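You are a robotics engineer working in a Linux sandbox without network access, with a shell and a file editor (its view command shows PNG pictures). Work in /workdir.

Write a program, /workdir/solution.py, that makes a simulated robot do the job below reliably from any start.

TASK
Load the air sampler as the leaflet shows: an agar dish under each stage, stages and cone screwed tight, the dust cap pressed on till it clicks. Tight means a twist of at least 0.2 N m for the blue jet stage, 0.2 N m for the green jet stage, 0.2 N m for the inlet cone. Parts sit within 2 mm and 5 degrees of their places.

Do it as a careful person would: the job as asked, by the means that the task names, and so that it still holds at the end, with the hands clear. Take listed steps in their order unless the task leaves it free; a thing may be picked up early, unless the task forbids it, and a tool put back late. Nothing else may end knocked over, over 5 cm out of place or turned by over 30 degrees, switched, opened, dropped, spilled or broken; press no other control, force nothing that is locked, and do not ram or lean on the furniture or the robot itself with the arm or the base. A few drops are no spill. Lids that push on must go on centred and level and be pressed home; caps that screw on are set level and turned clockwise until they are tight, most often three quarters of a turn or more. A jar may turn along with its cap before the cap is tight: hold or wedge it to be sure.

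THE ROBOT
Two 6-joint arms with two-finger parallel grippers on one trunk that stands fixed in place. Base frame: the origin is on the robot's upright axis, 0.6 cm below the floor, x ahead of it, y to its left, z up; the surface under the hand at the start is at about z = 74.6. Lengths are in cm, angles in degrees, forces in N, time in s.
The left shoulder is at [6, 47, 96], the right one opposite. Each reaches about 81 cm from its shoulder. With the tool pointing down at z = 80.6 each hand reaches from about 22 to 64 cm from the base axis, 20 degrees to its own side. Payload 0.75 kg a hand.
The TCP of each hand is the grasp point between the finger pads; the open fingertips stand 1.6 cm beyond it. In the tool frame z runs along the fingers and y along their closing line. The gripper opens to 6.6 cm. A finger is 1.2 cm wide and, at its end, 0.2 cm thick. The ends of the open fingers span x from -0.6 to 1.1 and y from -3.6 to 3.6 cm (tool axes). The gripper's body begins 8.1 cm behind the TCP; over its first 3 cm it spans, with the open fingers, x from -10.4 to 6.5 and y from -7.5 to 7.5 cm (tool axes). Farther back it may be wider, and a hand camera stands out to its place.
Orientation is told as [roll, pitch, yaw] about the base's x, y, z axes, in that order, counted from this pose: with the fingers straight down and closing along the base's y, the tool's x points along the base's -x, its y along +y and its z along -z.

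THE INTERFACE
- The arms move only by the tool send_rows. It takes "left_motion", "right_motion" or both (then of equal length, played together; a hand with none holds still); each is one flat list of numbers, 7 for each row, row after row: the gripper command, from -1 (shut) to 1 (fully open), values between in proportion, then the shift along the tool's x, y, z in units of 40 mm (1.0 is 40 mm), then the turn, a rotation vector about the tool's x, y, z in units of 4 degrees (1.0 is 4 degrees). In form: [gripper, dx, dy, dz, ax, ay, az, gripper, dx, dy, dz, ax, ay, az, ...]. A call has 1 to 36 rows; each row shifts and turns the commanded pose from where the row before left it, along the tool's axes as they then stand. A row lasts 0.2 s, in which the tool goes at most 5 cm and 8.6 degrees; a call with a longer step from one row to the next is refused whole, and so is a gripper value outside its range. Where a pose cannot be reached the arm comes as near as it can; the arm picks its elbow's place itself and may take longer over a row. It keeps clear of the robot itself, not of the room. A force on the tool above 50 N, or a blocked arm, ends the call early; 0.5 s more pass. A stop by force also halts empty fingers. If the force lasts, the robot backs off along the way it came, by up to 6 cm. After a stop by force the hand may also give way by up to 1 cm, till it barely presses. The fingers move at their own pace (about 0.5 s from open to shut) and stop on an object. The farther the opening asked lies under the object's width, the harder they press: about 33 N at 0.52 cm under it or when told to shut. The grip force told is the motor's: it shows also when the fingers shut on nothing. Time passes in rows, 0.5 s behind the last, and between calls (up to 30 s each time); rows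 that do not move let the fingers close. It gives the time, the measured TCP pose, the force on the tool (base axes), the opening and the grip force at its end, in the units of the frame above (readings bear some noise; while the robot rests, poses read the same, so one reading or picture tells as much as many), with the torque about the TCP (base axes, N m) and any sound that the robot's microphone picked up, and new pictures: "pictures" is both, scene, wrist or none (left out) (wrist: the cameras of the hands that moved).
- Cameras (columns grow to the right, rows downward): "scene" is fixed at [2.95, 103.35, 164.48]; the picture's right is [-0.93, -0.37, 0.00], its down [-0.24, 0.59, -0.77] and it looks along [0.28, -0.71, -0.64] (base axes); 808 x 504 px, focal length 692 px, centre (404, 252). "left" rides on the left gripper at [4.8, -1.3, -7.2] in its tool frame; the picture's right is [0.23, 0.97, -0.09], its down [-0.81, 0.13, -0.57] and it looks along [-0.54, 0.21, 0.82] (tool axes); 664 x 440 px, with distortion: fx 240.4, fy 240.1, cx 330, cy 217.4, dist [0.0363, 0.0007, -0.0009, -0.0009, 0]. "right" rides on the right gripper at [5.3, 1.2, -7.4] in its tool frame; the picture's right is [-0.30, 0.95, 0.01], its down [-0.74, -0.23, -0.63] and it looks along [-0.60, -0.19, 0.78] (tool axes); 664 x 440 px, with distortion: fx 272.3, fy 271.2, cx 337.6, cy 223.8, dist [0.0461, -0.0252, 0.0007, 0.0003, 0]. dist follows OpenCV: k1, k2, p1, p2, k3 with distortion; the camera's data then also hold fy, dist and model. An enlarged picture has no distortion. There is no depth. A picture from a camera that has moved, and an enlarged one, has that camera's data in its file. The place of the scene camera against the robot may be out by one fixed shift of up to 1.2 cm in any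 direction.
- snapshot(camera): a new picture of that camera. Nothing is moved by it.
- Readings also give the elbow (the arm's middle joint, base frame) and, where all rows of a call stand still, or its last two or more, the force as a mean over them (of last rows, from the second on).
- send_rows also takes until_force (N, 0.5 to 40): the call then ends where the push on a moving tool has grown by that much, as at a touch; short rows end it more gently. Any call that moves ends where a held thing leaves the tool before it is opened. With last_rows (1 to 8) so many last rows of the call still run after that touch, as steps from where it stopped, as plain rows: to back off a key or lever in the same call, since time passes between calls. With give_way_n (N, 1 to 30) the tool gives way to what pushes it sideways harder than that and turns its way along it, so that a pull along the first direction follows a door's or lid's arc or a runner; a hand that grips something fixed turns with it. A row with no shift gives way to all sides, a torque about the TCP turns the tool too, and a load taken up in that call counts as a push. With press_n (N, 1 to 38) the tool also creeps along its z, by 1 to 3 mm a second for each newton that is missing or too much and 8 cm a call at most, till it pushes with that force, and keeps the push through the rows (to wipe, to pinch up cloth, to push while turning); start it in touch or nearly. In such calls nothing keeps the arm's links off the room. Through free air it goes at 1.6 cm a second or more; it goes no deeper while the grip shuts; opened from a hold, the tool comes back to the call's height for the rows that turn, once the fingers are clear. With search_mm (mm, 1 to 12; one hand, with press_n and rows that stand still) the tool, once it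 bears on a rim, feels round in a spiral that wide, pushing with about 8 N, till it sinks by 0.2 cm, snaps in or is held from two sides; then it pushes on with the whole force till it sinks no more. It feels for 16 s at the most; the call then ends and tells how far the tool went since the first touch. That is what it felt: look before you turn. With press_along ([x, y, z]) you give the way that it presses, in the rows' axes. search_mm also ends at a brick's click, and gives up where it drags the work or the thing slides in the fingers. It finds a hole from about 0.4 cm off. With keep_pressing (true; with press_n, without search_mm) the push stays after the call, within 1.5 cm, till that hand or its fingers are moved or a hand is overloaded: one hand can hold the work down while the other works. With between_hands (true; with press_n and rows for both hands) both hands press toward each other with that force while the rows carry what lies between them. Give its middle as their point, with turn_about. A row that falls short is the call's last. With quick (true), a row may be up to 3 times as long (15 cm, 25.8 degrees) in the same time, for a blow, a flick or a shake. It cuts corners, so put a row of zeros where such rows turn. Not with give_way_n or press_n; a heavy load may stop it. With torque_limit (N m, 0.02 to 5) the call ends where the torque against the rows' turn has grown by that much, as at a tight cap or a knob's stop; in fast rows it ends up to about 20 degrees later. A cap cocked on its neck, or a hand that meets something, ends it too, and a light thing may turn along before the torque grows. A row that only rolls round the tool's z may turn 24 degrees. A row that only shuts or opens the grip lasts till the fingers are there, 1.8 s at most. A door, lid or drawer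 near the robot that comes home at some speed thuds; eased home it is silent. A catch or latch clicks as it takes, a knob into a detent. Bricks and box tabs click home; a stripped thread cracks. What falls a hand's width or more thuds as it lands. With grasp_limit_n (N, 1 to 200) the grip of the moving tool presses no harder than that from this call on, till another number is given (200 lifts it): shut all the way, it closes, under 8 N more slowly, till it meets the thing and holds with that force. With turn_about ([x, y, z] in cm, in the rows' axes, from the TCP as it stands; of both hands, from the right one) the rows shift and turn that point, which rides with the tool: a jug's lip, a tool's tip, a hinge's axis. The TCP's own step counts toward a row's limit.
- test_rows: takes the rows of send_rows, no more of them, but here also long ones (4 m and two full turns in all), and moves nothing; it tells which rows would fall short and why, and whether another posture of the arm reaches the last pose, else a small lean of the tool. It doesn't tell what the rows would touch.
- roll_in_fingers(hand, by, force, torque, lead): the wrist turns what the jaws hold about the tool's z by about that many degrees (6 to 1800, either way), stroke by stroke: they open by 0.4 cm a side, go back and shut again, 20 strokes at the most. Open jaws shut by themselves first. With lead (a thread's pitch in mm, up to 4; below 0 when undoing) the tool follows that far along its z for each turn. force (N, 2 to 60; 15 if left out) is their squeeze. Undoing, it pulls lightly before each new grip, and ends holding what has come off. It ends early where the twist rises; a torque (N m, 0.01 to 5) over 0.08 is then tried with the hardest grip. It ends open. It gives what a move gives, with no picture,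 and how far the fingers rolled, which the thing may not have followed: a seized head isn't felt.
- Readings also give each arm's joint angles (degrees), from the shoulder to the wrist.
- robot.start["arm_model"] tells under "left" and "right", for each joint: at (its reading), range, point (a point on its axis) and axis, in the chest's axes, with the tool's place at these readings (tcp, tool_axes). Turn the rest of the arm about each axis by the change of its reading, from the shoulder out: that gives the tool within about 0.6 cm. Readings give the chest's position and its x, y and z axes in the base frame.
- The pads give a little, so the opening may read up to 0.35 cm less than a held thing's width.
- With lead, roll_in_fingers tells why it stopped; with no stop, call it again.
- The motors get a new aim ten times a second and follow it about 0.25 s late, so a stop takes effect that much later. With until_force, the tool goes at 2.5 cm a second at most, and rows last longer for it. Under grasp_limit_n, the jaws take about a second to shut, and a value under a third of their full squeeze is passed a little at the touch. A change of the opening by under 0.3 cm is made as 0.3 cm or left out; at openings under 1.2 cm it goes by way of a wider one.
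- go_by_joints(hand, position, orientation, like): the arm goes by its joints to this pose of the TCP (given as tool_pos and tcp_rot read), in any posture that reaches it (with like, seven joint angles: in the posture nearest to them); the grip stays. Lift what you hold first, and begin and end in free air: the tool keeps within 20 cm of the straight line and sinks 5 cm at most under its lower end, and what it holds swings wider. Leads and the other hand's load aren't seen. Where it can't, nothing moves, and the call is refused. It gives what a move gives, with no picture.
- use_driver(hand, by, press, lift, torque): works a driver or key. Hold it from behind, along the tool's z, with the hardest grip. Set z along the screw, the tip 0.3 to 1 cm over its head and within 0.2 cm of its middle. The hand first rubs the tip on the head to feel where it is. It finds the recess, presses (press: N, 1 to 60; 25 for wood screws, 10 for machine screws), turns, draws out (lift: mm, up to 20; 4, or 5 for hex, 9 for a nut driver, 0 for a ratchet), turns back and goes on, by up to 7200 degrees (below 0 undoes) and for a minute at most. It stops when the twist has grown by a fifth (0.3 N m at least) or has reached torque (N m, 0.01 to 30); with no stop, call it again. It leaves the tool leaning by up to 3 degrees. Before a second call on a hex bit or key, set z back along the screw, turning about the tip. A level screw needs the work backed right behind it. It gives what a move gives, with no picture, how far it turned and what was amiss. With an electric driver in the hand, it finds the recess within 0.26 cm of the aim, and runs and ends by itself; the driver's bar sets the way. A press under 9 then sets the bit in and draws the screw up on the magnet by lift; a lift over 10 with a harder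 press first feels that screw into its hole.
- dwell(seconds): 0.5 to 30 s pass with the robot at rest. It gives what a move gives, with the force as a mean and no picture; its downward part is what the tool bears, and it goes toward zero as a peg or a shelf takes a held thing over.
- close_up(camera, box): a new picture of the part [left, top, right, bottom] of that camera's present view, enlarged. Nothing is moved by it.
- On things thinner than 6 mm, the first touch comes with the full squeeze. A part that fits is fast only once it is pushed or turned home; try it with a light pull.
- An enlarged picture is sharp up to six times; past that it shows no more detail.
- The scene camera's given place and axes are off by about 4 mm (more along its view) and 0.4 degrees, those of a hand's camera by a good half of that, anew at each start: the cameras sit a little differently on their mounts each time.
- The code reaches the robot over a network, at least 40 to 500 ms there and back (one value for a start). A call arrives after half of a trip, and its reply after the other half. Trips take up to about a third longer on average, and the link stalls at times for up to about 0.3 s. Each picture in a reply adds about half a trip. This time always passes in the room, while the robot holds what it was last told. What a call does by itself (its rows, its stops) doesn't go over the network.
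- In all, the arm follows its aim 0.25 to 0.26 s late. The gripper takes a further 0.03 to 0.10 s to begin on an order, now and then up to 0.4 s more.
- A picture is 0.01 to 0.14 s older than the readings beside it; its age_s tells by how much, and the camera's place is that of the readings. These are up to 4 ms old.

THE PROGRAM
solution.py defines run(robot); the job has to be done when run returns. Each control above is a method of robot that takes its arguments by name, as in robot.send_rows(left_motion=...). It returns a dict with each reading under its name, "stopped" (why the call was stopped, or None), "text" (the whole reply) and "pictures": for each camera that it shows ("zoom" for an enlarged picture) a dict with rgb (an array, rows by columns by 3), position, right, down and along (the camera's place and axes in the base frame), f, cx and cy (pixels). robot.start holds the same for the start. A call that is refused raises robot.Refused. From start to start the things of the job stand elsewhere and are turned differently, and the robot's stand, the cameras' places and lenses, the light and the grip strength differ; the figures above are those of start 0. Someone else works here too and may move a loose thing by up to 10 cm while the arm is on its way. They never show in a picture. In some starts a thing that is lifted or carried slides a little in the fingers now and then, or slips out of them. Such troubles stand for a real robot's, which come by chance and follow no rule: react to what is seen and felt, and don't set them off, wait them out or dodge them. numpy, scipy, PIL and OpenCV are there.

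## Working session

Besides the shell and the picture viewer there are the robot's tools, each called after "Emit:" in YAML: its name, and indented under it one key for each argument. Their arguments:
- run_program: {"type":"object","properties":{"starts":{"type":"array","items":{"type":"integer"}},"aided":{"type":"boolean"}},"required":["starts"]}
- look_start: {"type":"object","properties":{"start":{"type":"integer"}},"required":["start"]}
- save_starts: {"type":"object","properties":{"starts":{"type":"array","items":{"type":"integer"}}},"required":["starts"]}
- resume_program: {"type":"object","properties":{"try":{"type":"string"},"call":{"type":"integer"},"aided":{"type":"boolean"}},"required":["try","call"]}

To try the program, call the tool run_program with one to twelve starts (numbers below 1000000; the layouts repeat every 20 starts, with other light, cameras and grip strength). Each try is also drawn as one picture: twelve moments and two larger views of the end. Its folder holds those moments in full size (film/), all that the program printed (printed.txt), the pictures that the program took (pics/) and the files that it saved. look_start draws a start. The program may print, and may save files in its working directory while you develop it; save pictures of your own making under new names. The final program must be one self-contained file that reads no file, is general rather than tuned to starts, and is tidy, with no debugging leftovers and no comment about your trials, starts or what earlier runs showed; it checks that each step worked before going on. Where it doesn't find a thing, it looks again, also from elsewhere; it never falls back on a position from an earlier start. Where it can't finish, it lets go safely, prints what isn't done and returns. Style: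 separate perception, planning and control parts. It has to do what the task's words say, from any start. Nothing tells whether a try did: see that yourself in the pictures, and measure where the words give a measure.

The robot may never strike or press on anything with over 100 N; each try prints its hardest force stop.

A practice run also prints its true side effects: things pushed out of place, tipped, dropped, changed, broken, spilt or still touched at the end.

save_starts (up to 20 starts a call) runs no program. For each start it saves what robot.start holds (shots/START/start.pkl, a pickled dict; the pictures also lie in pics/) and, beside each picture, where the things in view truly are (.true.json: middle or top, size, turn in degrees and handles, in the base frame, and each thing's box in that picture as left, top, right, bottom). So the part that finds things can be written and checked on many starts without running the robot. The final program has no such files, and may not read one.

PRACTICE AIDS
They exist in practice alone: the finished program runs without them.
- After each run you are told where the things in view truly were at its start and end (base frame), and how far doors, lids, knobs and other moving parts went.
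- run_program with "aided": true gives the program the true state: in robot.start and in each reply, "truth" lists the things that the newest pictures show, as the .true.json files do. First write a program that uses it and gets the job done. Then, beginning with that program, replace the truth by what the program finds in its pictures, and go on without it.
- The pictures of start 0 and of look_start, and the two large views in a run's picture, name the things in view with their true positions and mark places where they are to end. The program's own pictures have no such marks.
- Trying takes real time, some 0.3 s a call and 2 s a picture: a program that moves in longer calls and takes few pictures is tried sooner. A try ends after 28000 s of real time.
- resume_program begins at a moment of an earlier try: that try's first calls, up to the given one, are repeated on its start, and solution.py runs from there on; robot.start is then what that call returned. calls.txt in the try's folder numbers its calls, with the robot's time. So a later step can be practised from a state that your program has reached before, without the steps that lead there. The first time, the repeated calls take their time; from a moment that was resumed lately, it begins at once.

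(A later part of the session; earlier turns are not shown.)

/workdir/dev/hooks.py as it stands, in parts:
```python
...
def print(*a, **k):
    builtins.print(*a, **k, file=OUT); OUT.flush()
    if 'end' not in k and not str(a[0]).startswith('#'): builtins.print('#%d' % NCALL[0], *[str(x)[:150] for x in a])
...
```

```bash
cd /workdir && cp -r src dev/src_v8 && python3 -c "import solution; print('ok')" && sed -n 1,60p solution.py
```

```text
ok
"""Loads the air sampler: three agar dishes, two jet stages, the inlet cone and the dust cap.

Lengths are in cm and angles in degrees. The file has five parts: geometry, perception,
planning, control, and the job that ties them together.
"""
import contextlib
import copy
import functools
import itertools
import re
from dataclasses import dataclass, replace

import cv2
import numpy as np
from scipy.optimize import least_squares, linear_sum_assignment
from scipy.spatial.transform import Rotation

# ======================================================================================
# Geometry: rigid motions, the arms' kinematics and the shapes of the parts
# ======================================================================================

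X, Y, Z = np.eye(3)


def unit(v):
    return v / np.linalg.norm(v, axis=-1, keepdims=True)


def turn(vector):
    """The rotation matrix of a rotation vector."""
    return cv2.Rodrigues(np.radians(np.asarray(vector, float)))[0]


def turn_vector(matrix):
    return Rotation.from_matrix(matrix).as_rotvec(degrees=True)


def angle_between(a, b):
    return np.degrees(np.arctan2(np.linalg.norm(np.cross(a, b)), a @ b))


def turn_onto(a, b):
    """The least rotation that takes direction a to direction b."""
    return turn(frame(a, np.cross(a, b))[0] * angle_between(a, b))


def frame(axis, toward):
    """Rows x, y, z of a frame with z along the axis and x as near to `toward` as can be."""
    y = unit(np.cross(axis, toward + 1e-9))
    return np.array([np.cross(y, axis), y, axis])


def bearing(v):
    return np.degrees(np.arctan2(v[1], v[0]))


def flat_length(v):
    return np.hypot(v[..., 0], v[..., 1])
```

Emit:
run_program:
  starts: [500,501,502,503,504,505,506,507,508,509,510,511]

```text
start 500: the program ran to its end; ended at 1492 s after 650 calls; force stops 0; side effects: none; picture: runs/044_start500/film.png
truly, at the start (base frame, cm): yellow agar dish middle [45.1, -4.4, 75.2], turned -152.0 degrees; red agar dish middle [47.0, 45.0, 75.2], turned -59.0 degrees; brown agar dish middle [55.8, 25.9, 75.2], turned -14.0 degrees; blue jet stage middle [36.3, 7.2, 76.3], turned 36.0 degrees; green jet stage middle [38.9, -11.7, 76.3], turned 171.0 degrees; inlet cone middle [54.6, 5.1, 77.2], turned -38.0 degrees; orange dust cap middle [38.2, 36.3, 75.3], turned -20.0 degrees; leaflet middle [72.5, 12.8, 87.0], turned -96.0 degrees
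truly, at the end (base frame, cm): yellow agar dish middle [46.4, 20.4, 82.0], turned -123.0 degrees; red agar dish middle [46.4, 20.4, 84.6], turned 0.0 degrees; brown agar dish middle [46.4, 20.3, 87.2], turned 96.0 degrees; blue jet stage middle [46.3, 20.4, 82.6], turned -7.0 degrees; green jet stage middle [46.3, 20.4, 85.2], turned 96.0 degrees; inlet cone middle [46.3, 20.4, 88.7], turned -131.0 degrees; orange dust cap middle [46.3, 20.4, 90.9], turned 69.0 degrees; crusted electrode middle [43.9, -76.6, 75.3], turned -84.0 degrees
The sampler is loaded.

start 501: the program ran to its end; ended at 1378 s after 759 calls; force stops 0; side effects: none; picture: runs/044_start501/film.png
truly, at the start (base frame, cm): red agar dish middle [58.3, 27.9, 74.8], turned -137.0 degrees; yellow agar dish middle [46.1, -13.1, 74.8], turned 108.0 degrees; brown agar dish middle [35.7, 6.9, 74.8], turned -141.0 degrees; blue jet stage middle [36.4, -14.0, 76.0], turned -86.0 degrees; green jet stage middle [42.3, -27.6, 76.0], turned -106.0 degrees; inlet cone middle [56.9, -11.6, 77.0], turned 122.0 degrees; orange dust cap middle [37.8, 26.0, 74.9], turned -114.0 degrees
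truly, at the end (base frame, cm): red agar dish middle [49.3, 2.7, 82.4], turned -133.0 degrees; yellow agar dish middle [49.2, 2.7, 85.3], turned 81.0 degrees; brown agar dish middle [49.3, 2.7, 88.2], turned 146.0 degrees; blue jet stage middle [49.3, 2.8, 83.0], turned 176.0 degrees; green jet stage middle [49.3, 2.8, 85.9], turned -93.0 degrees; inlet cone middle [49.3, 2.8, 89.8], turned -8.0 degrees; orange dust cap middle [49.3, 2.8, 92.3], turned -17.0 degrees
The sampler is loaded.

start 502: the program ran to its end; ended at 1446 s after 763 calls; force stops 0; side effects: none; picture: runs/044_start502/film.png
truly, at the start (base frame, cm): yellow agar dish middle [53.9, 23.2, 74.3], turned 62.0 degrees; red agar dish middle [33.3, -3.2, 74.3], turned 171.0 degrees; brown agar dish middle [34.1, -15.3, 74.3], turned 80.0 degrees; blue jet stage middle [73.1, -24.6, 75.5], turned 177.0 degrees; green jet stage middle [52.9, -26.3, 75.5], turned -23.0 degrees; inlet cone middle [58.9, -16.4, 76.4], turned -62.0 degrees; orange dust cap middle [46.4, 15.0, 74.5], turned -171.0 degrees
truly, at the end (base frame, cm): yellow agar dish middle [48.8, -1.1, 81.5], turned -29.0 degrees; red agar dish middle [48.8, -1.1, 84.3], turned -131.0 degrees; brown agar dish middle [48.7, -1.1, 87.0], turned 178.0 degrees; blue jet stage middle [48.8, -1.1, 82.2], turned 82.0 degrees; green jet stage middle [48.8, -1.1, 84.9], turned 121.0 degrees; inlet cone middle [48.8, -1.1, 88.6], turned 146.0 degrees; orange dust cap middle [48.8, -1.1, 90.9], turned -99.0 degrees
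blue jet stage: the part is not under the hand
The sampler is loaded.

start 503: the program ran to its end; ended at 1441 s after 778 calls; force stops 0; side effects: none; picture: runs/044_start503/film.png
truly, at the start (base frame, cm): brown agar dish middle [40.5, 14.9, 74.4], turned 84.0 degrees; yellow agar dish middle [48.5, 33.5, 74.4], turned -33.0 degrees; red agar dish middle [61.9, -14.9, 74.4], turned 29.0 degrees; blue jet stage middle [61.4, 5.2, 75.6], turned 69.0 degrees; green jet stage middle [42.6, -28.1, 75.6], turned -114.0 degrees; inlet cone middle [54.8, -24.8, 76.6], turned 58.0 degrees; orange dust cap middle [32.6, 0.1, 74.6], turned 121.0 degrees
truly, at the end (base frame, cm): brown agar dish middle [47.3, -2.1, 82.0], turned 160.0 degrees; blue jet stage middle [47.3, -2.1, 82.7], turned -101.0 degrees; green jet stage middle [47.3, -2.1, 85.6], turned -152.0 degrees; inlet cone middle [47.3, -2.1, 89.5], turned -1.0 degrees; orange dust cap middle [47.3, -2.1, 92.0], turned 174.0 degrees
The sampler is loaded.

start 504: the program ran to its end; ended at 1829 s after 831 calls; force stops 0; side effects: none; picture: runs/044_start504/film.png
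truly, at the start (base frame, cm): red agar dish middle [40.2, 10.3, 74.8], turned -14.0 degrees; brown agar dish middle [45.7, -41.3, 74.8], turned -135.0 degrees; yellow agar dish middle [46.9, 21.8, 74.8], turned 7.0 degrees; blue jet stage middle [53.0, -5.5, 75.8], turned -17.0 degrees; green jet stage middle [26.6, -38.8, 75.8], turned 146.0 degrees; inlet cone middle [51.7, -21.7, 76.7], turned 147.0 degrees; orange dust cap middle [30.2, -2.7, 74.9], turned 144.0 degrees; leaflet middle [73.3, -18.3, 86.5], turned -95.0 degrees
truly, at the end (base frame, cm): red agar dish middle [44.0, -7.3, 81.5], turned 58.0 degrees; yellow agar dish middle [44.1, -7.2, 86.7], turned 72.0 degrees; blue jet stage middle [44.0, -7.3, 82.1], turned -128.0 degrees; green jet stage middle [44.0, -7.3, 84.7], turned -104.0 degrees; inlet cone middle [44.0, -7.3, 88.1], turned 10.0 degrees; orange dust cap middle [44.0, -7.3, 90.3], turned 157.0 degrees
The sampler is loaded.

start 505: the program ran to its end; ended at 1392 s after 787 calls; force stops 0; side effects: none; picture: runs/044_start505/film.png
truly, at the start (base frame, cm): red agar dish middle [58.4, 7.7, 74.2], turned 68.0 degrees; yellow agar dish middle [54.9, 14.7, 74.2], turned 130.0 degrees; brown agar dish middle [38.3, 25.0, 74.2], turned 2.0 degrees; blue jet stage middle [40.2, -5.5, 75.3], turned -130.0 degrees; green jet stage middle [56.5, -22.7, 75.3], turned -7.0 degrees; inlet cone middle [33.1, 14.0, 76.2], turned 138.0 degrees; orange dust cap middle [45.0, 30.8, 74.3], turned -58.0 degrees; leaflet middle [77.0, 12.6, 87.7], turned -85.0 degrees
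truly, at the end (base frame, cm): red agar dish middle [44.5, 14.2, 81.4], turned 63.0 degrees; yellow agar dish middle [44.3, 14.2, 84.2], turned -147.0 degrees; brown agar dish middle [44.4, 14.1, 86.9], turned 18.0 degrees; blue jet stage middle [44.4, 14.2, 82.0], turned 106.0 degrees; inlet cone middle [44.4, 14.2, 88.5], turned -75.0 degrees; orange dust cap middle [44.4, 14.2, 90.9], turned 8.0 degrees; crusted electrode middle [54.7, -82.3, 74.3], turned -77.0 degrees
The sampler is loaded.

start 506: the program ran to its end; ended at 1266 s after 635 calls; force stops 0; side effects: none; picture: runs/044_start506/film.png
truly, at the start (base frame, cm): red agar dish middle [56.3, 22.9, 74.6], turned -54.0 degrees; brown agar dish middle [57.0, 33.5, 74.6], turned 168.0 degrees; yellow agar dish middle [49.3, 34.1, 74.6], turned -138.0 degrees; blue jet stage middle [33.7, 2.7, 75.8], turned -148.0 degrees; green jet stage middle [32.6, 19.1, 75.8], turned 118.0 degrees; inlet cone middle [51.5, -6.1, 76.8], turned 56.0 degrees; orange dust cap middle [43.2, -3.1, 74.7], turned -32.0 degrees; crusted electrode middle [51.3, -82.0, 74.7], turned -80.0 degrees
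truly, at the end (base frame, cm): brown agar dish middle [46.9, 15.0, 85.1], turned 147.0 degrees; yellow agar dish middle [46.9, 15.0, 88.0], turned 108.0 degrees; blue jet stage middle [47.0, 15.0, 82.9], turned 65.0 degrees; green jet stage middle [47.0, 15.0, 85.8], turned -111.0 degrees; inlet cone middle [47.0, 15.0, 89.7], turned -79.0 degrees; orange dust cap middle [47.0, 15.0, 92.2], turned -47.0 degrees; crusted electrode middle [51.3, -82.0, 74.7], turned -80.0 degrees
yellow agar dish: the part is not under the hand
The sampler is loaded.

start 507: the program ran to its end; ended at 1558 s after 806 calls; force stops 0; side effects: none; picture: runs/044_start507/film.png
truly, at the start (base frame, cm): yellow agar dish middle [58.2, 35.0, 74.7], turned 122.0 degrees; red agar dish middle [42.2, 23.3, 74.7], turned 0.0 degrees; brown agar dish middle [41.7, 36.1, 74.7], turned -100.0 degrees; blue jet stage middle [40.2, -2.1, 75.8], turned 161.0 degrees; green jet stage middle [36.9, -13.2, 75.8], turned 110.0 degrees; inlet cone middle [62.1, 2.9, 76.7], turned -150.0 degrees; orange dust cap middle [60.9, 14.7, 74.8], turned -148.0 degrees
truly, at the end (base frame, cm): yellow agar dish middle [50.6, 10.4, 81.7], turned 77.0 degrees; red agar dish middle [50.5, 10.5, 84.4], turned 74.0 degrees; brown agar dish middle [50.6, 10.4, 87.1], turned 139.0 degrees; blue jet stage middle [50.6, 10.5, 82.3], turned 82.0 degrees; inlet cone middle [50.6, 10.5, 88.7], turned 143.0 degrees; orange dust cap middle [50.6, 10.5, 91.0], turned 164.0 degrees
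dust cap: the part is not under the hand
The sampler is loaded.

start 508: the program ran to its end; ended at 1753 s after 867 calls; force stops 0; side effects: none; picture: runs/044_start508/film.png
truly, at the start (base frame, cm): brown agar dish middle [59.1, 22.1, 74.5], turned 16.0 degrees; yellow agar dish middle [61.2, 39.0, 74.5], turned -160.0 degrees; red agar dish middle [52.7, -2.8, 74.5], turned 133.0 degrees; blue jet stage middle [61.0, -22.7, 75.6], turned -121.0 degrees; green jet stage middle [36.5, -21.4, 75.6], turned -170.0 degrees; inlet cone middle [61.2, 9.9, 76.5], turned 86.0 degrees; orange dust cap middle [37.2, 4.0, 74.7], turned 70.0 degrees
truly, at the end (base frame, cm): brown agar dish middle [46.1, 9.8, 81.4], turned 29.0 degrees; yellow agar dish middle [46.0, 9.7, 84.0], turned -175.0 degrees; red agar dish middle [46.1, 9.8, 86.6], turned 104.0 degrees; blue jet stage middle [46.0, 9.8, 82.0], turned -75.0 degrees; green jet stage middle [46.0, 9.8, 84.6], turned 175.0 degrees; inlet cone middle [46.0, 9.8, 88.2], turned 180.0 degrees; orange dust cap middle [46.0, 9.8, 90.4], turned 0.0 degrees; crusted electrode middle [47.9, -87.2, 74.7], turned -82.0 degrees
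green jet stage: stopped in row 11 (right hand): the held thing left the tool; the commanded pose is now the measured one
green jet stage: stopped in row 4 (right hand): the held thing left the tool; the commanded pose is now the measured one
The sampler is loaded.

start 509: the program ran to its end; ended at 1782 s after 925 calls; force stops 0; side effects: none; picture: runs/044_start509/film.png
truly, at the start (base frame, cm): red agar dish middle [35.6, -2.4, 74.3], turned -70.0 degrees; brown agar dish middle [49.0, 15.6, 74.3], turned 157.0 degrees; yellow agar dish middle [72.7, -28.6, 74.3], turned -139.0 degrees; blue jet stage middle [52.3, -23.8, 75.4], turned 89.0 degrees; green jet stage middle [45.9, -35.3, 75.4], turned -127.0 degrees; inlet cone middle [62.9, -2.3, 76.4], turned -93.0 degrees; orange dust cap middle [40.5, 25.0, 74.4], turned 46.0 degrees
truly, at the end (base frame, cm): red agar dish middle [48.8, -5.7, 81.7], turned -35.0 degrees; brown agar dish middle [48.8, -5.7, 84.5], turned -128.0 degrees; yellow agar dish middle [48.8, -5.7, 87.4], turned -111.0 degrees; blue jet stage middle [48.8, -5.8, 82.3], turned -144.0 degrees; green jet stage middle [48.8, -5.8, 85.2], turned 151.0 degrees; inlet cone middle [48.8, -5.8, 89.0], turned -75.0 degrees; orange dust cap middle [48.8, -5.8, 91.4], turned 147.0 degrees
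inlet cone: the part has moved
The sampler is loaded.

start 510: the program ran to its end; ended at 1166 s after 637 calls; force stops 0; side effects: none; picture: runs/044_start510/film.png
truly, at the start (base frame, cm): brown agar dish middle [61.6, 11.8, 75.5], turned 100.0 degrees; yellow agar dish middle [65.8, 24.8, 75.5], turned -55.0 degrees; red agar dish middle [29.9, 5.4, 75.5], turned -114.0 degrees; blue jet stage middle [56.6, -18.4, 76.7], turned -52.0 degrees; green jet stage middle [41.6, 3.8, 76.7], turned -170.0 degrees; inlet cone middle [40.2, -14.7, 77.7], turned -53.0 degrees; orange dust cap middle [55.4, -31.5, 75.7], turned 0.0 degrees
truly, at the end (base frame, cm): brown agar dish middle [51.2, -1.2, 83.1], turned 115.0 degrees; blue jet stage middle [51.2, -1.2, 83.7], turned -172.0 degrees; green jet stage middle [51.2, -1.2, 86.6], turned 125.0 degrees; inlet cone middle [51.2, -1.2, 90.5], turned -55.0 degrees; orange dust cap middle [51.2, -1.2, 93.0], turned 107.0 degrees
The sampler is loaded.

start 511: the program ran to its end; ended at 1819 s after 826 calls; force stops 0; side effects: none; picture: runs/044_start511/film.png
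truly, at the start (base frame, cm): brown agar dish middle [61.3, 18.6, 75.1], turned 67.0 degrees; yellow agar dish middle [31.6, 9.9, 75.1], turned 53.0 degrees; red agar dish middle [47.7, 12.2, 75.1], turned 77.0 degrees; blue jet stage middle [41.2, -5.3, 76.2], turned -92.0 degrees; green jet stage middle [59.7, -29.3, 76.2], turned 53.0 degrees; inlet cone middle [51.3, -18.4, 77.1], turned 50.0 degrees; orange dust cap middle [49.5, -38.7, 75.2], turned 81.0 degrees
truly, at the end (base frame, cm): brown agar dish middle [55.0, -6.4, 82.1], turned -110.0 degrees; yellow agar dish middle [55.0, -6.4, 84.8], turned 17.0 degrees; red agar dish middle [55.0, -6.4, 87.5], turned -151.0 degrees; blue jet stage middle [54.9, -6.4, 82.7], turned 123.0 degrees; green jet stage middle [54.9, -6.4, 85.4], turned -170.0 degrees; inlet cone middle [54.9, -6.4, 89.1], turned -178.0 degrees; orange dust cap middle [54.9, -6.4, 91.4], turned -150.0 degrees
The sampler is loaded.
```

View /workdir/runs/044_start508/film.png

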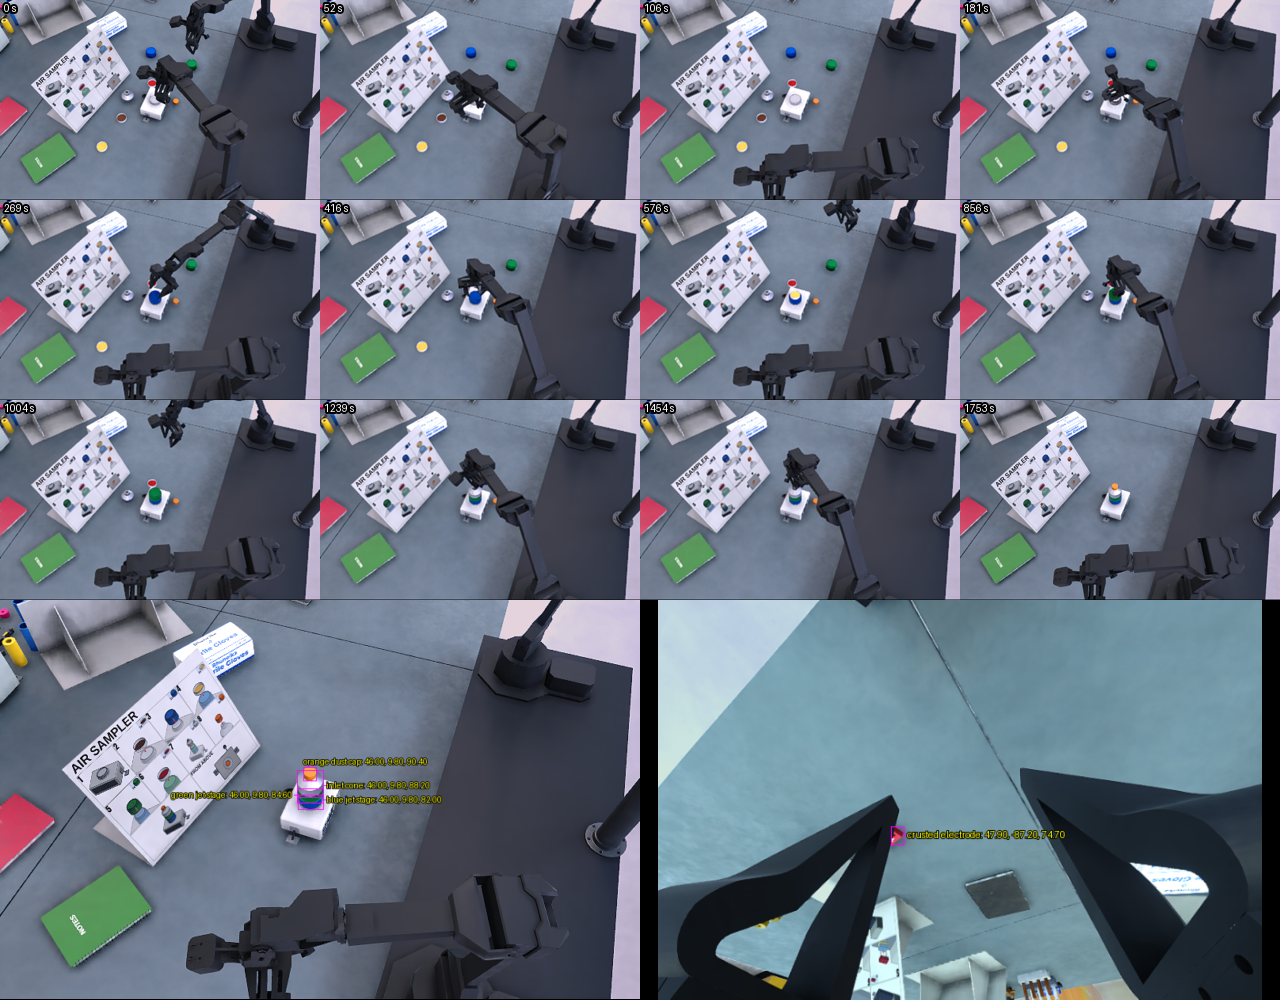

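```bash
cd /workdir && cp solution.py dev/solution_final_044.py && for s in 500 504 508 511; do echo == $s; cat runs/044_start$s/printed.txt | head; ls runs/044_start$s runs/044_start$s/film | head -30 | tr '\n' ' '; ls runs/044_start$s/pics | head -12 | tr '\n' ' '; done; head -c 1500 runs/044_start508/calls.txt
```

```text
== 500
The sampler is loaded.
runs/044_start500: calls.txt film film.png pics printed.txt solution.py  runs/044_start500/film: 00_0s.png 01_43s.png 02_83s.png 03_157s.png 04_244s.png 05_347s.png 06_483s.png 07_676s.png 08_893s.png 09_1102s.png 10_1292s.png 11_1492s.png 000_left.json 000_left.png 000_right.json 000_right.png 000_scene.json 000_scene.png 001_zoom.json 001_zoom.png 004_zoom.json 004_zoom.png 010_zoom.json 010_zoom.png == 504
The sampler is loaded.
runs/044_start504: calls.txt film film.png pics printed.txt solution.py  runs/044_start504/film: 00_0s.png 01_55s.png 02_102s.png 03_173s.png 04_293s.png 05_412s.png 06_646s.png 07_852s.png 08_1051s.png 09_1296s.png 10_1515s.png 11_1829s.png 000_left.json 000_left.png 000_right.json 000_right.png 000_scene.json 000_scene.png 001_zoom.json 001_zoom.png 004_zoom.json 004_zoom.png 010_zoom.json 010_zoom.png == 508
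green jet stage: stopped in row 11 (right hand): the held thing left the tool; the commanded pose is now the measured one
green jet stage: stopped in row 4 (right hand): the held thing left the tool; the commanded pose is now the measured one
The sampler is loaded.
runs/044_start508: calls.txt film film.png pics printed.txt solution.py  runs/044_start508/film: 00_0s.png 01_52s.png 02_106s.png 03_181s.png 04_269s.png 05_416s.png 06_576s.png 07_856s.png 08_1004s.png 09_1239s.png 10_1454s.png 11_1753s.png 000_left.json 000_left.png 000_right.json 000_right.png 000_scene.json 000_scene.png 001_zoom.json 001_zoom.png 004_zoom.json 004_zoom.png 010_zoom.json 010_zoom.png == 511
The sampler is loaded.
runs/044_start511: calls.txt film film.png pics printed.txt solution.py  runs/044_start511/film: 00_0s.png 01_60s.png 02_107s.png 03_182s.png 04_292s.png 05_453s.png 06_631s.png 07_867s.png 08_1066s.png 09_1313s.png 10_1539s.png 11_1819s.png 000_left.json 000_left.png 000_right.json 000_right.png 000_scene.json 000_scene.png 001_zoom.json 001_zoom.png 004_zoom.json 004_zoom.png 010_zoom.json 010_zoom.png 1 0.1 s close_up
2 6.4 s send_rows
3 6.7 s close_up
4 13.7 s send_rows
5 14.6 s go_by_joints
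6 20.5 s send_rows
7 20.8 s close_up
8 21.5 s close_up
9 23.6 s close_up
10 26.1 s go_by_joints
11 30.9 s send_rows
12 31.1 s close_up
13 33.0 s go_by_joints
14 36.2 s send_rows
15 36.5 s close_up
16 38.5 s go_by_joints
17 43.3 s send_rows
18 43.5 s close_up
19 46.2 s go_by_joints
20 50.4 s send_rows
21 50.6 s close_up
22 52.1 s close_up
23 52.7 s close_up
24 54.8 s close_up
25 56.9 s close_up
26 64.3 s send_rows
27 65.2 s go_by_joints
28 71.9 s send_rows
29 72.2 s close_up
30 73.0 s close_up
31 73.7 s close_up
32 76.1 s close_up
33 79.4 s close_up
34 88.1 s send_rows
35 89.0 s go_by_joints
36 94.3 s send_rows
37 94.6 s close_up
38 95.1 s close_up
39 97.6 s close_up
40 105.6 s send_rows
41 106.5 s go_by_joints
42 112.1 s send_rows
43 112.3 s close_up
44 113.0 s close_up
45 115.6 s close_up
46 117.9 s close_up
47 127.5 s send_rows
48 128.4 s go_by_joints
49 133.4 s send_rows
50 133.7 s close_up
51 134.4 s close_up
52 135.0 s close_up
53 137.8 s close_up
54 141.1 s go_by_joints
55 144.7 s send_rows
56 144.9 s close_up
57 147.3 s go_by_joints
58 150.7 s send_rows
59 150.9 s close_up
60 153.0 s send_rows
61 155.4 s send_rows
62 155.6 s close_up
63 157.4 s send_rows
64 158.9 s send_rows
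65 160.5 s send_rows
66 162.1 s send_rows
67 163.6 s send_rows
68 165.6 s send_rows
69 168.9 s send_rows
70 171.5 s send_rows
71 171.8 s close_up
72 177.2 s send_rows
73 177.5 s close_up
74 178.0 s close_up
```

```bash
cd /workdir && cat src/f_job.py | grep -v '#D'
```

```text
# ======================================================================================
# The job
# ======================================================================================

class Stuck(Exception):
    """The job can't be finished."""


def look(arm, guess, doubt, blockers=(), least=0.57):
    """Where the arm's camera sees a body that should be near a guess, or None."""
    box = arm.camera.box_round(guess.middle, guess.radius + doubt.across + 0.8)
    if box is None:
        return None
    match = fit_body(arm.view(box), guess, doubt, (arm.fingers, *blockers))
    surprise = min(angle_between(match.body.axis, guess.axis) / 40, 0.15)
    return match.body if match.quality > least + surprise else None


def take_bearings(arm, landmark, doubt):
    """Sets an arm's pose right by a look at a part of the stack; returns that part as it was seen, or None."""
    seen = look(arm, landmark, doubt)
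    if seen:
        arm.correct(step=landmark.top - arm.level_by(seen).top)
    return seen


class Crew:
    """The two arms at the bench; one works while the other is parked."""

    def __init__(self, robot):
        self.link = Link(robot)
        self.arms = [Arm(self.link, "left"), Arm(self.link, "right")]
        self.bench = Bench(Camera.of(robot.start["pictures"]["scene"]))
        self.parked = set()

    def park(self, arm):
        if arm not in self.parked:
            arm.follow(route(self.bench, arm, park_pose(arm)))
            self.parked.add(arm)

    def travel(self, arm, goal, opening=FULL_OPENING):
        self.park(self.arms[arm is self.arms[0]])
        self.parked.discard(arm)
        if not arm.load:
            arm.renew_aim()
            arm.asked_opening = opening
        arm.follow(route(self.bench, arm, within_reach(arm.linkage, goal)))

    def nearest_arm(self, point):
        return min(self.arms, key=lambda arm: flat_length(point[:2] - arm.linkage.shoulder[:2]))

    def come_over(self, grasp, landmark, height):
        """Brings an empty hand over a part of the stack, and sets its pose right until a look confirms it."""
        arm, landmark = grasp.arm, replace(landmark, axis=Z)
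        for rise, swing in ((0, 0), (-1, 0), (2, 0), (0, 20), (-1, 20), (0, -20), (-1, -20)):
            turned = replace(grasp, heading=grasp.heading + swing)
            self.travel(arm, viewing_pose(self.bench, turned, landmark, height + rise))
            seen = take_bearings(arm, landmark, Doubt(3.2, 2.5, 5))
            if seen and seen.lean < 1.5:
                return
            if swing and not seen:
                arm.linkage = arm.motors
        raise Mishap("the sampler is not in sight")


class Surveyor:
    """Finds the sampler, the leaflet and the parts with the hands' cameras."""
    STEPS = ((-6, 14), (8, 26), (10, 4), (-20, 8), (-8, 42), (20, 30), (-22, 30))   # ahead, and to either side
    SWINGS = (0, 35, -35)       # turns of the hand that bring into sight what the fingers hide

    def __init__(self, crew):
        self.crew, self.bench = crew, crew.bench

    @property
    def spots(self):
        return [self.bench.spot(ahead, side * aside) for ahead, aside in self.STEPS for side in (1, -1)]

    def look_down(self, arm, spot, swing):
        """Takes a camera over a spot of the bench; tells whether the hand can get there."""
        pose = vantage(self.bench, arm, np.r_[spot[:2], self.bench.table], 36, swing)
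        if pose:
            self.crew.travel(arm, pose)
        return pose is not None

    def sightings(self, arm, wide, spot, reach):
        """Takes a closer look at each circle near a spot; yields the bodies with their tints."""
        bench = self.bench
        blockers, known = [b for b in (arm.fingers, bench.sampler) if b], list(bench.stack)
        for middle in Overhead(wide, np.r_[spot[:2], bench.table], reach).circles():
            box = arm.camera.box_round(middle, 6.5)
            if box and not self.is_hidden(arm, middle, known):
                found = identify(arm.view(box), middle, bench.scale, blockers, bench_grey(wide))
                if found:
                    known.append(found[0])
                    yield found

    def is_hidden(self, arm, point, bodies):
        sight, leaflet = np.linspace(point, arm.camera.eye, 80), self.bench.leaflet
        return any(body.distance(sight).min() < 0 for body in bodies) or leaflet and leaflet.hides(point, sight[-1])

    def measure(self, arm, socket):
        """The socket at its true size and place, from a look from either side."""
        pose, looks = require(vantage(self.bench, arm, socket.top, 22), "the sampler is out of reach"), []
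        for flank in flanks(arm, pose, socket.foot):
            self.crew.travel(arm, flank)
            seen = require(look(arm, socket, Doubt(3, 2.5, 4), least=0.5), "the sampler is not in sight")
            socket = arm.level_by(seen)
            looks.append((arm.joints, socket.in_tool(arm.pose)))
        socket = arm.triangulate(looks)
        require(abs(socket.scale - 1) < 0.15, "the two looks at the sampler disagree")
        return socket

    def find_sampler(self):
        """Finds the sampler; its socket tells the size of the parts and the height of the bench."""
        bench = self.bench
        for swing, spot in itertools.product(self.SWINGS, self.spots):
            arm = self.crew.nearest_arm(spot)
            if not self.look_down(arm, spot, swing):
                continue
            wide = arm.view()
            socket = next((body for body, _ in self.sightings(arm, wide, spot, 20) if body.shape is SOCKET), None)
            if socket:
                heading = fit_housing(wide, socket).heading
                socket = self.measure(arm, arm.level_by(socket))
                bench.sampler, bench.stack = Sampler(socket, heading), [socket]
                bench.scale, bench.table = socket.scale, socket.at(-Sampler.HEIGHT)[2]
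                bench.middle, bench.heading = socket.foot, heading
                return
        raise Stuck("the sampler was not found")

    def read_order(self):
        """The names of the parts in the order that the leaflet shows."""
        bench = self.bench
        for left, swing in ((0, 0), (9, 0), (-9, 0), (18, 0), (-18, 0), (12, 30), (-12, -30)):
            leaflet = Leaflet(bench.spot(22, left), bench.heading + swing, 1.0)
            for _ in range(2):
                arm = self.crew.nearest_arm(leaflet.foot)
                self.crew.travel(arm, reading_pose(arm, leaflet))
                view = arm.view(arm.camera.box_round(leaflet.at(np.array([0, Leaflet.HEIGHT / 2])), 22))
                leaflet, quality = find_leaflet(view, leaflet)
                if quality < 0.5:
                    break
                order = read_leaflet(view, leaflet)
                if order:
                    bench.leaflet, bench.heading = leaflet, leaflet.heading
                    return order
        raise Stuck("the leaflet could not be read")

    def near_stack(self, spot):
        return flat_length(spot - self.bench.base.foot) < 20

    def scan(self, spot, reach, swing):
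        """Enters what stands near a spot in the bench's list; returns those things."""
        arm, bench = self.crew.nearest_arm(spot), self.bench
        if not self.look_down(arm, spot, swing):
            return []
        levelled = self.near_stack(spot) and take_bearings(arm, bench.tower, Doubt(4, 3, 5))
        seen = list(self.sightings(arm, arm.view(), spot, reach))
        bodies = [body for body, _ in seen]
        if bodies and not levelled:
            bodies = arm.correct(bodies, turn_onto(np.median([body.axis for body in bodies], axis=0), Z))
        return bench.enter([(replace(body, axis=Z), tint) for body, (_, tint) in zip(bodies, seen)
                            if bench.could_be_loose(body)])

    def search(self, names, first_spots=()):
        """Looks from one place after another until all these parts are known."""
        for swing, spot in itertools.product(self.SWINGS, (*first_spots, *self.spots)):
            if len(self.bench.named(names)) == len(names):
                return
            self.scan(spot, 24, swing)
        raise Stuck(f"not found: {', '.join(name for name in names if name not in self.bench.named(names))}")

    def make_out(self, arm, kind, point, grey):
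        """A part near a point, however it lies, or None."""
        bench, box = self.bench, arm.camera.box_round(point, 6.5)
        guess = Body(kind.shape, point - kind.shape.height / 2 * Z, Z, bench.scale)
        return box and identify_fallen(arm.view(box), guess, kind, [arm.fingers, bench.sampler, *bench.stack], grey)

    def glimpse(self, arm, kind, spot, wide):
        """Looks for a fallen part on the stack and in each lump near a spot; returns its body or None."""
        bench, grey = self.bench, bench_grey(wide)
        known = [thing.body for thing in bench.things if not thing.fallen]
        points = [bench.stack[-1].top + kind.shape.height / 3 * Z] * int(self.near_stack(spot))
        for middle in Overhead(wide, np.r_[spot[:2], bench.table + 1], 24).lumps(kind, grey):
            sight = np.linspace(arm.camera.eye, middle, 80)
            if not self.is_hidden(arm, middle, known) and not arm.fingers.contains(sight).any():
                gaps = np.minimum(bench.sampler.distance(sight), bench.stack[-1].distance(sight))
                points.append(next(iter(sight[gaps < 1]), middle))
        return next(filter(None, (self.make_out(arm, kind, point, grey) for point in points[:6])), None)

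    def confirm(self, arm, kind, body, grey):
        """Looks at a body from one side after another; returns it once two looks agree on how it lies."""
        looks = [body]
        for pose in side_views(self.bench, arm, body):
            self.crew.travel(arm, pose)
            seen = self.make_out(arm, kind, body.middle, grey)
            if seen and any(angle_between(seen.axis, other.axis) < 8 for other in looks if other):
                return seen
            looks.append(seen)
        return None

    def hunt(self, thing, kind):
        """Finds a fallen part anew: first where it fell, then all over the bench."""
        nearby = itertools.product(self.SWINGS[:2], [thing.body.middle])
        for swing, spot in itertools.chain(nearby, itertools.product(self.SWINGS, self.spots)):
            arm = self.crew.nearest_arm(spot)
            wide = self.look_down(arm, spot, swing) and arm.view()
            body = wide and self.glimpse(arm, kind, spot, wide)
            if body:
                thing.body = body
                body = self.confirm(arm, kind, body, bench_grey(wide))
            if body:
                thing.fallen = body.lean > 9 or self.bench.on_stack(body)
                thing.body = body if thing.fallen else body.pointed(Z)
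                return thing
        raise Stuck("a fallen part was not found again")

    def locate(self, name, names):
        """Looks afresh at one of these parts and at what stands round it."""
        spots = []
        for swing in 2 * self.SWINGS:
            self.search(names, spots)
            stale = self.bench.named(names)[name]
            if stale.fallen:
                return self.hunt(stale, PARTS[name])
            spots = [stale.body.foot]
            seen = self.scan(spots[0], 15, swing)
            self.bench.things = self.bench.without(stale).things
            thing = self.bench.named(names).get(name)
            if thing in seen:
                return thing
        raise Mishap("it is not where it was seen")


class Carrier:
    """Takes single parts and puts them on the stack or on the bench."""

    def __init__(self, crew):
        self.crew, self.bench = crew, crew.bench
        self.kind = self.grasp = None       # of the part in hand
        self.station = None                 # a grasp at the stack, and its arm's linkage as set right there

    def close_on(self, grasp, body, force):
        """Brings the open fingers from just beyond a body's end round it and shuts them; returns the body."""
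        arm = grasp.arm
        arm.settle(grasp.over(body, 0.8), 0.3, 0.3)
        body = require(look(arm, body, Doubt(0.9, 0.8, 3), [self.bench.sampler]), "the part is not under the hand")
        arm.settle(grasp.over(body, 0.4), 0.08, 0.2)
        arm.glide(grasp.on(body), 0.3, nudge=True)
        arm.settle(grasp.on(body), 0.12, 0.1, tries=4)
        require(np.linalg.norm(arm.pose.pos - grasp.on(body).pos) < 0.45, "the fingers do not get round the part")
        arm.shut(force)
        require(grasp.holds(body), "the fingers missed the part")
        return body

    def check_load(self):
        """Sees how the load lies in the fingers; returns it as it stands in the room."""
        arm = self.grasp.arm
        guess = arm.load.in_world(arm.pose)
        seen = look(arm, guess, Doubt(0.8, 0.8, 8)) or look(arm, guess, Doubt(1.5, 1.5, 25), least=0.5)
        arm.load = require(self.grasp.holds(guess) and seen, "the part is not in the fingers").in_tool(arm.pose)
        return seen

    def lift(self, grasp, body, thing=None):
        """Grips and lifts a loose thing or the newcomer."""
        arm, self.grasp = grasp.arm, grasp
        arm.load = self.close_on(grasp, body, self.kind.grip_force).in_tool(arm.pose)
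        self.bench.things, self.bench.newcomer = self.bench.without(thing).things, None
        raised = arm.pose.shifted(3 * Z)
        arm.glide(raised, 0.6)
        if arm.pose.pos[2] < raised.pos[2] - 1.7:
            arm.glide(drawn_in(self.bench, arm).shifted(2.5 * Z), 0.5, free=False)
        self.check_load()
        self.crew.link.snaps = 0

    def take(self, grasp, thing):
        arm, body, bench = grasp.arm, thing.body, self.bench
        bench.tried.append(grasp.on(body))
        self.crew.travel(arm, viewing_pose(bench, grasp, body, 4.5), grasp.opening_for(body))
        seen = require(look(arm, body, Doubt(3, 2, 10 if thing.fallen else 5), [bench.sampler]), "the part has moved")
        thing.body = seen if thing.fallen else arm.level_by(seen)
        grasp = replace(grasp, lean=turn_vector(turn_onto(body.axis, thing.body.axis) @ turn(grasp.lean)))
        goal = grasp.over(thing.body, 0.8)
        arm.glide(goal.shifted(max((arm.pose.pos - goal.pos)[2] - 1, 0) * Z))
        self.lift(grasp, thing.body, thing)

    def leave_at(self, body, fallen):
        """Enters the part that was in hand where it should now be looked for."""
        self.bench.things.append(Thing(body, self.kind.tint, fallen))
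        self.bench.shaken |= fallen

    def set_down(self, relay, doubtful):
        """Lowers the load until it is borne, and lets go of it; a doubtful one then counts as fallen."""
        grasp, place, arm = relay.put, relay.place, relay.put.arm
        self.crew.travel(arm, grasp.carrying(place.shifted(2.5 * Z)))
        with contextlib.suppress(Mishap):
            self.check_load()
        for height in np.arange(1.2, -2.5, -0.4):
            arm.glide(grasp.carrying(place.shifted(height * Z)), 0.3, free=height > 1, nudge=True)
            if arm.load.in_world(arm.pose).foot[2] > place.foot[2] + height + 0.45:
                break
        self.leave_at(place, fallen=doubtful)
        arm.let_go(grasp.opening_for(place), grasp.over(place, 2).pos - grasp.on(place).pos + 0.4 * Z)

    def at_stack(self, grasp):
        return replace(grasp, heading=grasp.arm.bearing_of(self.bench.base.foot))

    def holding_at(self, foot):
        """The pose at the stack that holds the load upright with its foot at a point."""
        return self.at_stack(self.grasp).carrying(replace(self.grasp.arm.load, foot=foot, axis=Z))

    def bring(self, grasp, thing):
        """Takes a part and holds it over the stack, where the empty hand has taken its bearings before."""
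        arm, bench = grasp.arm, self.bench
        self.crew.come_over(self.at_stack(grasp), bench.tower, 3.5)
        self.station = self.at_stack(grasp), arm.linkage
        self.take(grasp, thing)
        self.grasp, arm.linkage = self.station
        self.crew.travel(arm, self.holding_at(bench.stack[-1].top + 2.3 * Z))

    def line_up(self, offset):
        """Brings the load from over the stack to just over the rim that it goes onto."""
        arm, bench, rim = self.grasp.arm, self.bench, self.bench.base.top
        seen = look(arm, bench.tower, Doubt(0.7, 0.5, 1), [self.check_load()], 0.5)
        if seen:
            arm.correct(step=rim - seen.top)
        if bench.stack[-1].shape is DISH:
            arm.settle(self.holding_at(bench.stack[-1].top + 0.4 * Z), 0.12, 0.25)
        arm.settle(self.holding_at(rim + offset + 0.28 * Z), 0.04, 0.14, tries=12)

    def lower(self):
        """Lowers the load straight down to its seat; tells whether it got there without catching on the rim."""
        arm = self.grasp.arm
        start, foot, sink = arm.pose, arm.load.in_world(arm.pose).foot, arm.load.shape.sink
        for depth in np.linspace(0, sink, 2 + int(sink)) + 0.1:
            level = self.bench.base.top[2] - depth
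            arm.glide(start.shifted((level - foot[2]) * Z), 0.2, free=False, nudge=True)
            load = self.check_load()
            if load.foot[2] > level + 0.68 or load.lean > 3:
                return False
        return True

    def put_on_stack(self):
        """Puts the load from over the stack onto its seat. Where it catches, its drift and lean tell the miss."""
        arm, bench, offset = self.grasp.arm, self.bench, np.zeros(3)
        for _ in range(6):
            self.line_up(offset)
            if self.lower():
                bench.newcomer = bench.base.seat_for(arm.load.shape)
                arm.let_go(self.grasp.opening_for(arm.load))
                return
            load = arm.load.in_world(arm.pose)
            miss = (0.5 * (load.foot - bench.base.top - offset) + 4 * load.axis / max(load.lean, 4)) * [1, 1, 0]
            offset = offset - miss / max(flat_length(miss) / 0.15, 1)
            arm.glide(arm.pose.shifted(1.5 * Z), 0.4, free=False)
            arm.glide(self.holding_at(bench.stack[-1].top + 2.3 * Z), 0.6)
        raise Mishap("it does not go on")

    def sits_true(self):
        """Looks at the newcomer, twice if in doubt; tells whether it is level, centred and down on its seat."""
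        (grasp, linkage), bench = self.station, self.bench
        grasp.arm.linkage, seat, found = linkage, bench.base.seat_for(bench.newcomer.shape), False
        for height, doubt in ((2.2, Doubt(0.6, 0.8, 5)), (4, Doubt(2.4, 1.5, 15))):
            self.crew.travel(grasp.arm, viewing_pose(bench, grasp, seat, height + 2.5 * bench.shaken))
            body = look(grasp.arm, seat, doubt)
            if body and body.foot[2] > seat.foot[2] - 1.2 and body.lean < 9:
                bench.newcomer, found = body, True
                if np.linalg.norm(bench.shortfall) < 0.6 and (body.lean < 2.2 or self.crew.link.snaps):
                    return True
        if not found:
            bench.newcomer = None
            self.leave_at(seat.shifted(2.5 * Z), fallen=True)
            raise Mishap("it is not on its seat")
        return False

    def reseat(self):
        self.lift(self.station[0], self.bench.newcomer)
        self.put_on_stack()

    def free_hands(self):
        """Puts down what is still held, notes where a lost part may be, and lifts the open hands."""
        bench = self.bench
        for arm in set(self.crew.arms) - self.crew.parked:
            load = arm.load and arm.load.in_world(arm.pose)
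            if load and self.grasp.holds(load):
                arm.glide(drawn_in(bench, arm), 0.5, free=False)
                relay = require(plan_set_down(bench, self.grasp), "there is no room to put it down")
                self.set_down(relay, doubtful=True)
                continue
            if load and self.station and flat_length(load.foot - bench.base.foot) < 1.5:
                bench.newcomer, bench.shaken = load, True
            elif load:
                self.leave_at(load, fallen=True)
            arm.let_go(arm.opening + 1.3)


class Fastener:
    """Screws the newcomer tight or presses it home."""
    TIGHT = 0.26        # N m: what is asked, and a margin for the wrist's own friction
    AMPLE = 0.48        # N m
    LEAD = 0.2          # cm for each turn of a thread
    NEAR = 0.14         # cm: a part that is seen less far above its seat may be home
    GIVE = 0.18         # cm: fingers that close by more than this in a stroke are sliding off
    PUSH = 36           # N

    def __init__(self, crew, carrier):
        self.crew, self.bench, self.carrier = crew, crew.bench, carrier

    def turn_on(self, stroke):
        """Turns the gripped newcomer, near its seat in short steps; returns the hand's turn and the greatest twist."""
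        arm, bench = stroke.grasp.arm, self.bench
        start, opening, twists = arm.pose.shifted(-0.1 * Z), arm.opening, []
        slack = 360 * (bench.shortfall[2] - self.NEAR) / self.LEAD
        angles = [angle for angle in range(0, stroke.sweep, 5) if angle > slack or angle % 50 == 0] + [stroke.sweep]
        with contextlib.suppress(Slip):
            for first, last in zip(angles, angles[1:]):
                arm.follow(arc_path(arm.linkage, start, bench.newcomer.foot, first, last), free=False)
                twists.append(arm.twist)
                if arm.twist > self.AMPLE or arm.opening < opening - self.GIVE:
                    break
        return angles[len(twists)], max(twists, default=0)

    def swing_back(self, stroke, angle):
        """Lets go of the newcomer after a turn by this angle, and goes back over it."""
        arm, body = stroke.grasp.arm, self.bench.newcomer
        above = stroke.grasp.over(body, 0.8)
        arm.set_fingers(FULL_OPENING)
        arm.follow([*straight_path(arm.linkage, arm.pose, above.turned(turn(-angle * Z), body.foot), 0.5),
                    *arc_path(arm.linkage, above, body.foot, angle, 0)])

    def screw_tight(self, force):
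        """Turns stroke by stroke, until a new grip meets ample twist at once or only slides round the tight part."""
        bench = self.bench
        stroke = require(plan_stroke(bench, self.crew.arms), "no hand can turn it")
        self.crew.come_over(stroke.grasp, bench.newcomer, 3.2)
        level, slid, most = np.inf, 0, 0        # where it has last sunk to; the turn and the greatest twist since then
        for _ in range(4 + 1000 // stroke.sweep):
            grip = force if bench.shortfall[2] > self.NEAR and most < self.TIGHT else FULL_GRIP
            bench.newcomer = self.carrier.close_on(stroke.grasp, bench.newcomer, grip)
            if bench.shortfall[2] < level - self.LEAD / 4:
                level, slid, most = bench.shortfall[2], 0, 0
            angle, twist = self.turn_on(stroke)
            self.swing_back(stroke, angle)
            firm = twist > self.AMPLE and angle <= (45 if most > self.AMPLE else 20)
            if firm and bench.shortfall[2] < self.NEAR or slid >= 240 and most > self.TIGHT:
                return
            slid, most = slid + angle, max(most, twist)
        raise Mishap("it does not get tight")

    def press_home(self):
        """Pushes the newcomer down with the fingertips, ever harder, until it has clicked."""
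        bench, link = self.bench, self.crew.link
        grasp = self.carrier.at_stack(require(plan_stroke(bench, self.crew.arms), "no hand can press it").grasp)
        arm, touch = grasp.arm, pressing_pose(grasp, bench.newcomer.top)
        self.crew.come_over(grasp, bench.newcomer, 3.2)
        arm.set_fingers(1.3, rows=5)
        arm.settle(touch.shifted(0.4 * Z), 0.1, 0.2)
        arm.glide(touch.shifted(-0.1 * Z), 0.2, free=False, nudge=True)
        joints, snaps = arm.joints, link.snaps
        for force in range(6, self.PUSH + 15, 3):
            arm.send([arm.resting_aim(joints, -force * Z)] * 3)
            if link.snaps > snaps or arm.reading("wrist_force")[2] > self.PUSH:
                break
        arm.glide(touch.shifted(1.5 * Z), 0.6, free=False)
        arm.set_fingers(FULL_OPENING)
        require(self.carrier.sits_true(), "it does not sit true")
        require(link.snaps, "it has not clicked")


class Job:
    ATTEMPTS = 8        # at one step
    STEPS = 40          # at the most; a part takes two if all goes well

    def __init__(self, robot):
        self.crew = Crew(robot)
        self.bench, self.arms = self.crew.bench, self.crew.arms
        self.surveyor, self.carrier = Surveyor(self.crew), Carrier(self.crew)
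        self.fastener = Fastener(self.crew, self.carrier)
        self.order = list(PARTS)

    @property
    def to_do(self):
        return self.order[len(self.bench.stack[1:]):]

    def do(self):
        for arm in self.arms:
            calibrated = arm.calibrate_camera()
            self.crew.park(arm)
            if not calibrated:
                arm.calibrate_camera()
        self.persist("sampler", self.surveyor.find_sampler)
        self.order = self.persist("leaflet", self.surveyor.read_order)
        self.persist("parts", self.surveyor.search, self.order)
        for name in self.order:
            self.persist(name, self.make_ready, name)
        for _ in range(self.STEPS):
            if self.to_do:
                self.persist(self.to_do[0], self.advance, self.to_do[0])

    def persist(self, subject, step, *details):
        """Tries a step until it works, with free hands for each new attempt."""
        for attempt in range(self.ATTEMPTS):
            try:
                if attempt:
                    self.carrier.free_hands()
                return step(*details)
            except Mishap as mishap:
                print(f"{subject}: {mishap}")
        raise Stuck(f"trouble with the {subject}")

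    def make_ready(self, name):
        """Moves a part aside if no hand could take it beside the stack as that will be when the part is due."""
        thing = self.bench.named(self.to_do).get(name)
        if thing and (thing.fallen or not mounting_grasp(self.bench.when_due(name, self.to_do), self.arms, thing.body)):
            self.carrier.kind = PARTS[name]
            self.relay(name, self.surveyor.locate(name, self.to_do))

    def relay(self, name, thing):
        """Moves a part to where a hand can take it for mounting."""
        relay = plan_relay(self.bench.without(thing), self.bench.when_due(name, self.to_do), self.arms, thing.body)
        require(relay, "there is no room to take it")
        self.carrier.take(relay.take, thing)
        self.carrier.set_down(relay, doubtful=thing.body.lean > 45)

    def advance(self, name):
        """Takes the part that is due a step farther."""
        self.carrier.kind = PARTS[name]
        if self.bench.newcomer:
            self.fasten(PARTS[name])
        else:
            self.fetch(name)

    def fetch(self, name):
        bench, thing = self.bench, self.surveyor.locate(name, self.to_do)
        grasp = mounting_grasp(bench.without(thing), self.arms, thing.body)
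        if not grasp:
            self.relay(name, thing)
        elif bench.shaken and bench.stack[-1].shape is DISH:
            bench.doubt_top()
        else:
            self.carrier.bring(grasp, thing)
            self.carrier.put_on_stack()

    def fasten(self, kind):
        if not self.carrier.sits_true():
            self.carrier.reseat()
            require(self.carrier.sits_true(), "it does not sit true")
        if kind.shape is CAP:
            self.fastener.press_home()
        elif kind.shape is not DISH:
            self.fastener.screw_tight(kind.grip_force)
        self.bench.accept_newcomer()

    def clear_hands(self):
        self.carrier.free_hands()
        for arm in self.arms:
            self.crew.park(arm)


def run(robot):
    job = Job(robot)
    try:
        job.do()
    except Exception as trouble:    # whatever it is, the hands still have to let go
        print(f"Stopped: {trouble}.")
    try:
        job.persist("hands", job.clear_hands)
    except Stuck:
        print("The hands could not be cleared.")
    print(f"Not done: {', '.join(job.to_do)}." if job.to_do else "The sampler is loaded.")
```

```bash
cd /workdir && ls runs/044_start503/film runs/044_start510/film; ls runs/044_start503/pics | wc -l; ls runs/044_start503/pics | grep png | tr '\n' ' ' | cut -c1-1500
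```

```text
runs/044_start503/film:
00_0s.png
01_45s.png
02_94s.png
03_166s.png
04_245s.png
05_350s.png
06_480s.png
07_662s.png
08_857s.png
09_1059s.png
10_1242s.png
11_1441s.png

runs/044_start510/film:
00_0s.png
01_46s.png
02_91s.png
03_135s.png
04_193s.png
05_273s.png
06_380s.png
07_526s.png
08_731s.png
09_865s.png
10_1011s.png
11_1166s.png
300
000_left.png 000_right.png 000_scene.png 001_zoom.png 004_zoom.png 010_zoom.png 011_zoom.png 012_zoom.png 013_zoom.png 017_zoom.png 021_zoom.png 027_zoom.png 033_zoom.png 034_zoom.png 035_zoom.png 036_zoom.png 037_zoom.png 039_zoom.png 045_zoom.png 046_zoom.png 047_zoom.png 048_zoom.png 049_zoom.png 051_zoom.png 052_zoom.png 058_zoom.png 059_zoom.png 064_zoom.png 065_zoom.png 071_zoom.png 072_zoom.png 073_zoom.png 078_zoom.png 079_zoom.png 081_zoom.png 082_zoom.png 083_zoom.png 084_zoom.png 089_zoom.png 090_zoom.png 091_zoom.png 095_zoom.png 099_zoom.png 102_zoom.png 110_zoom.png 113_zoom.png 114_zoom.png 120_zoom.png 122_zoom.png 128_zoom.png 131_zoom.png 132_zoom.png 133_zoom.png 137_zoom.png 140_zoom.png 144_zoom.png 151_zoom.png 154_zoom.png 155_zoom.png 162_zoom.png 164_zoom.png 170_zoom.png 177_zoom.png 179_zoom.png 189_zoom.png 199_zoom.png 210_zoom.png 232_zoom.png 259_zoom.png 280_zoom.png 292_zoom.png 293_zoom.png 297_zoom.png 300_zoom.png 303_zoom.png 309_zoom.png 313_zoom.png 314_zoom.png 321_zoom.png 323_zoom.png 328_zoom.png 334_zoom.png 335_zoom.png 336_zoom.png 339_zoom.png 342_zoom.png 345_zoom.png 357_zoom.png 360_zoom.png 361_zoom.png 376_zoom.png 378_zoom.png 383_zoom.png 386_zoom.png 388_zoom.png 398_zoom.png 408_zoom.png 420_zoom.png 429_zoom.png 454_zoom.png 475_zoom.png 486_zoom.png 487_zoom.png 488_zoom.png 489_zoom.png 492_zoom.png 495_zoom.png 498_zoom.png 508_zoom.png 510_zoom.png 511_zoom.png 516_zoom.png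 518_zoom.png 523_zoom.png 526_zoom.png 527
```

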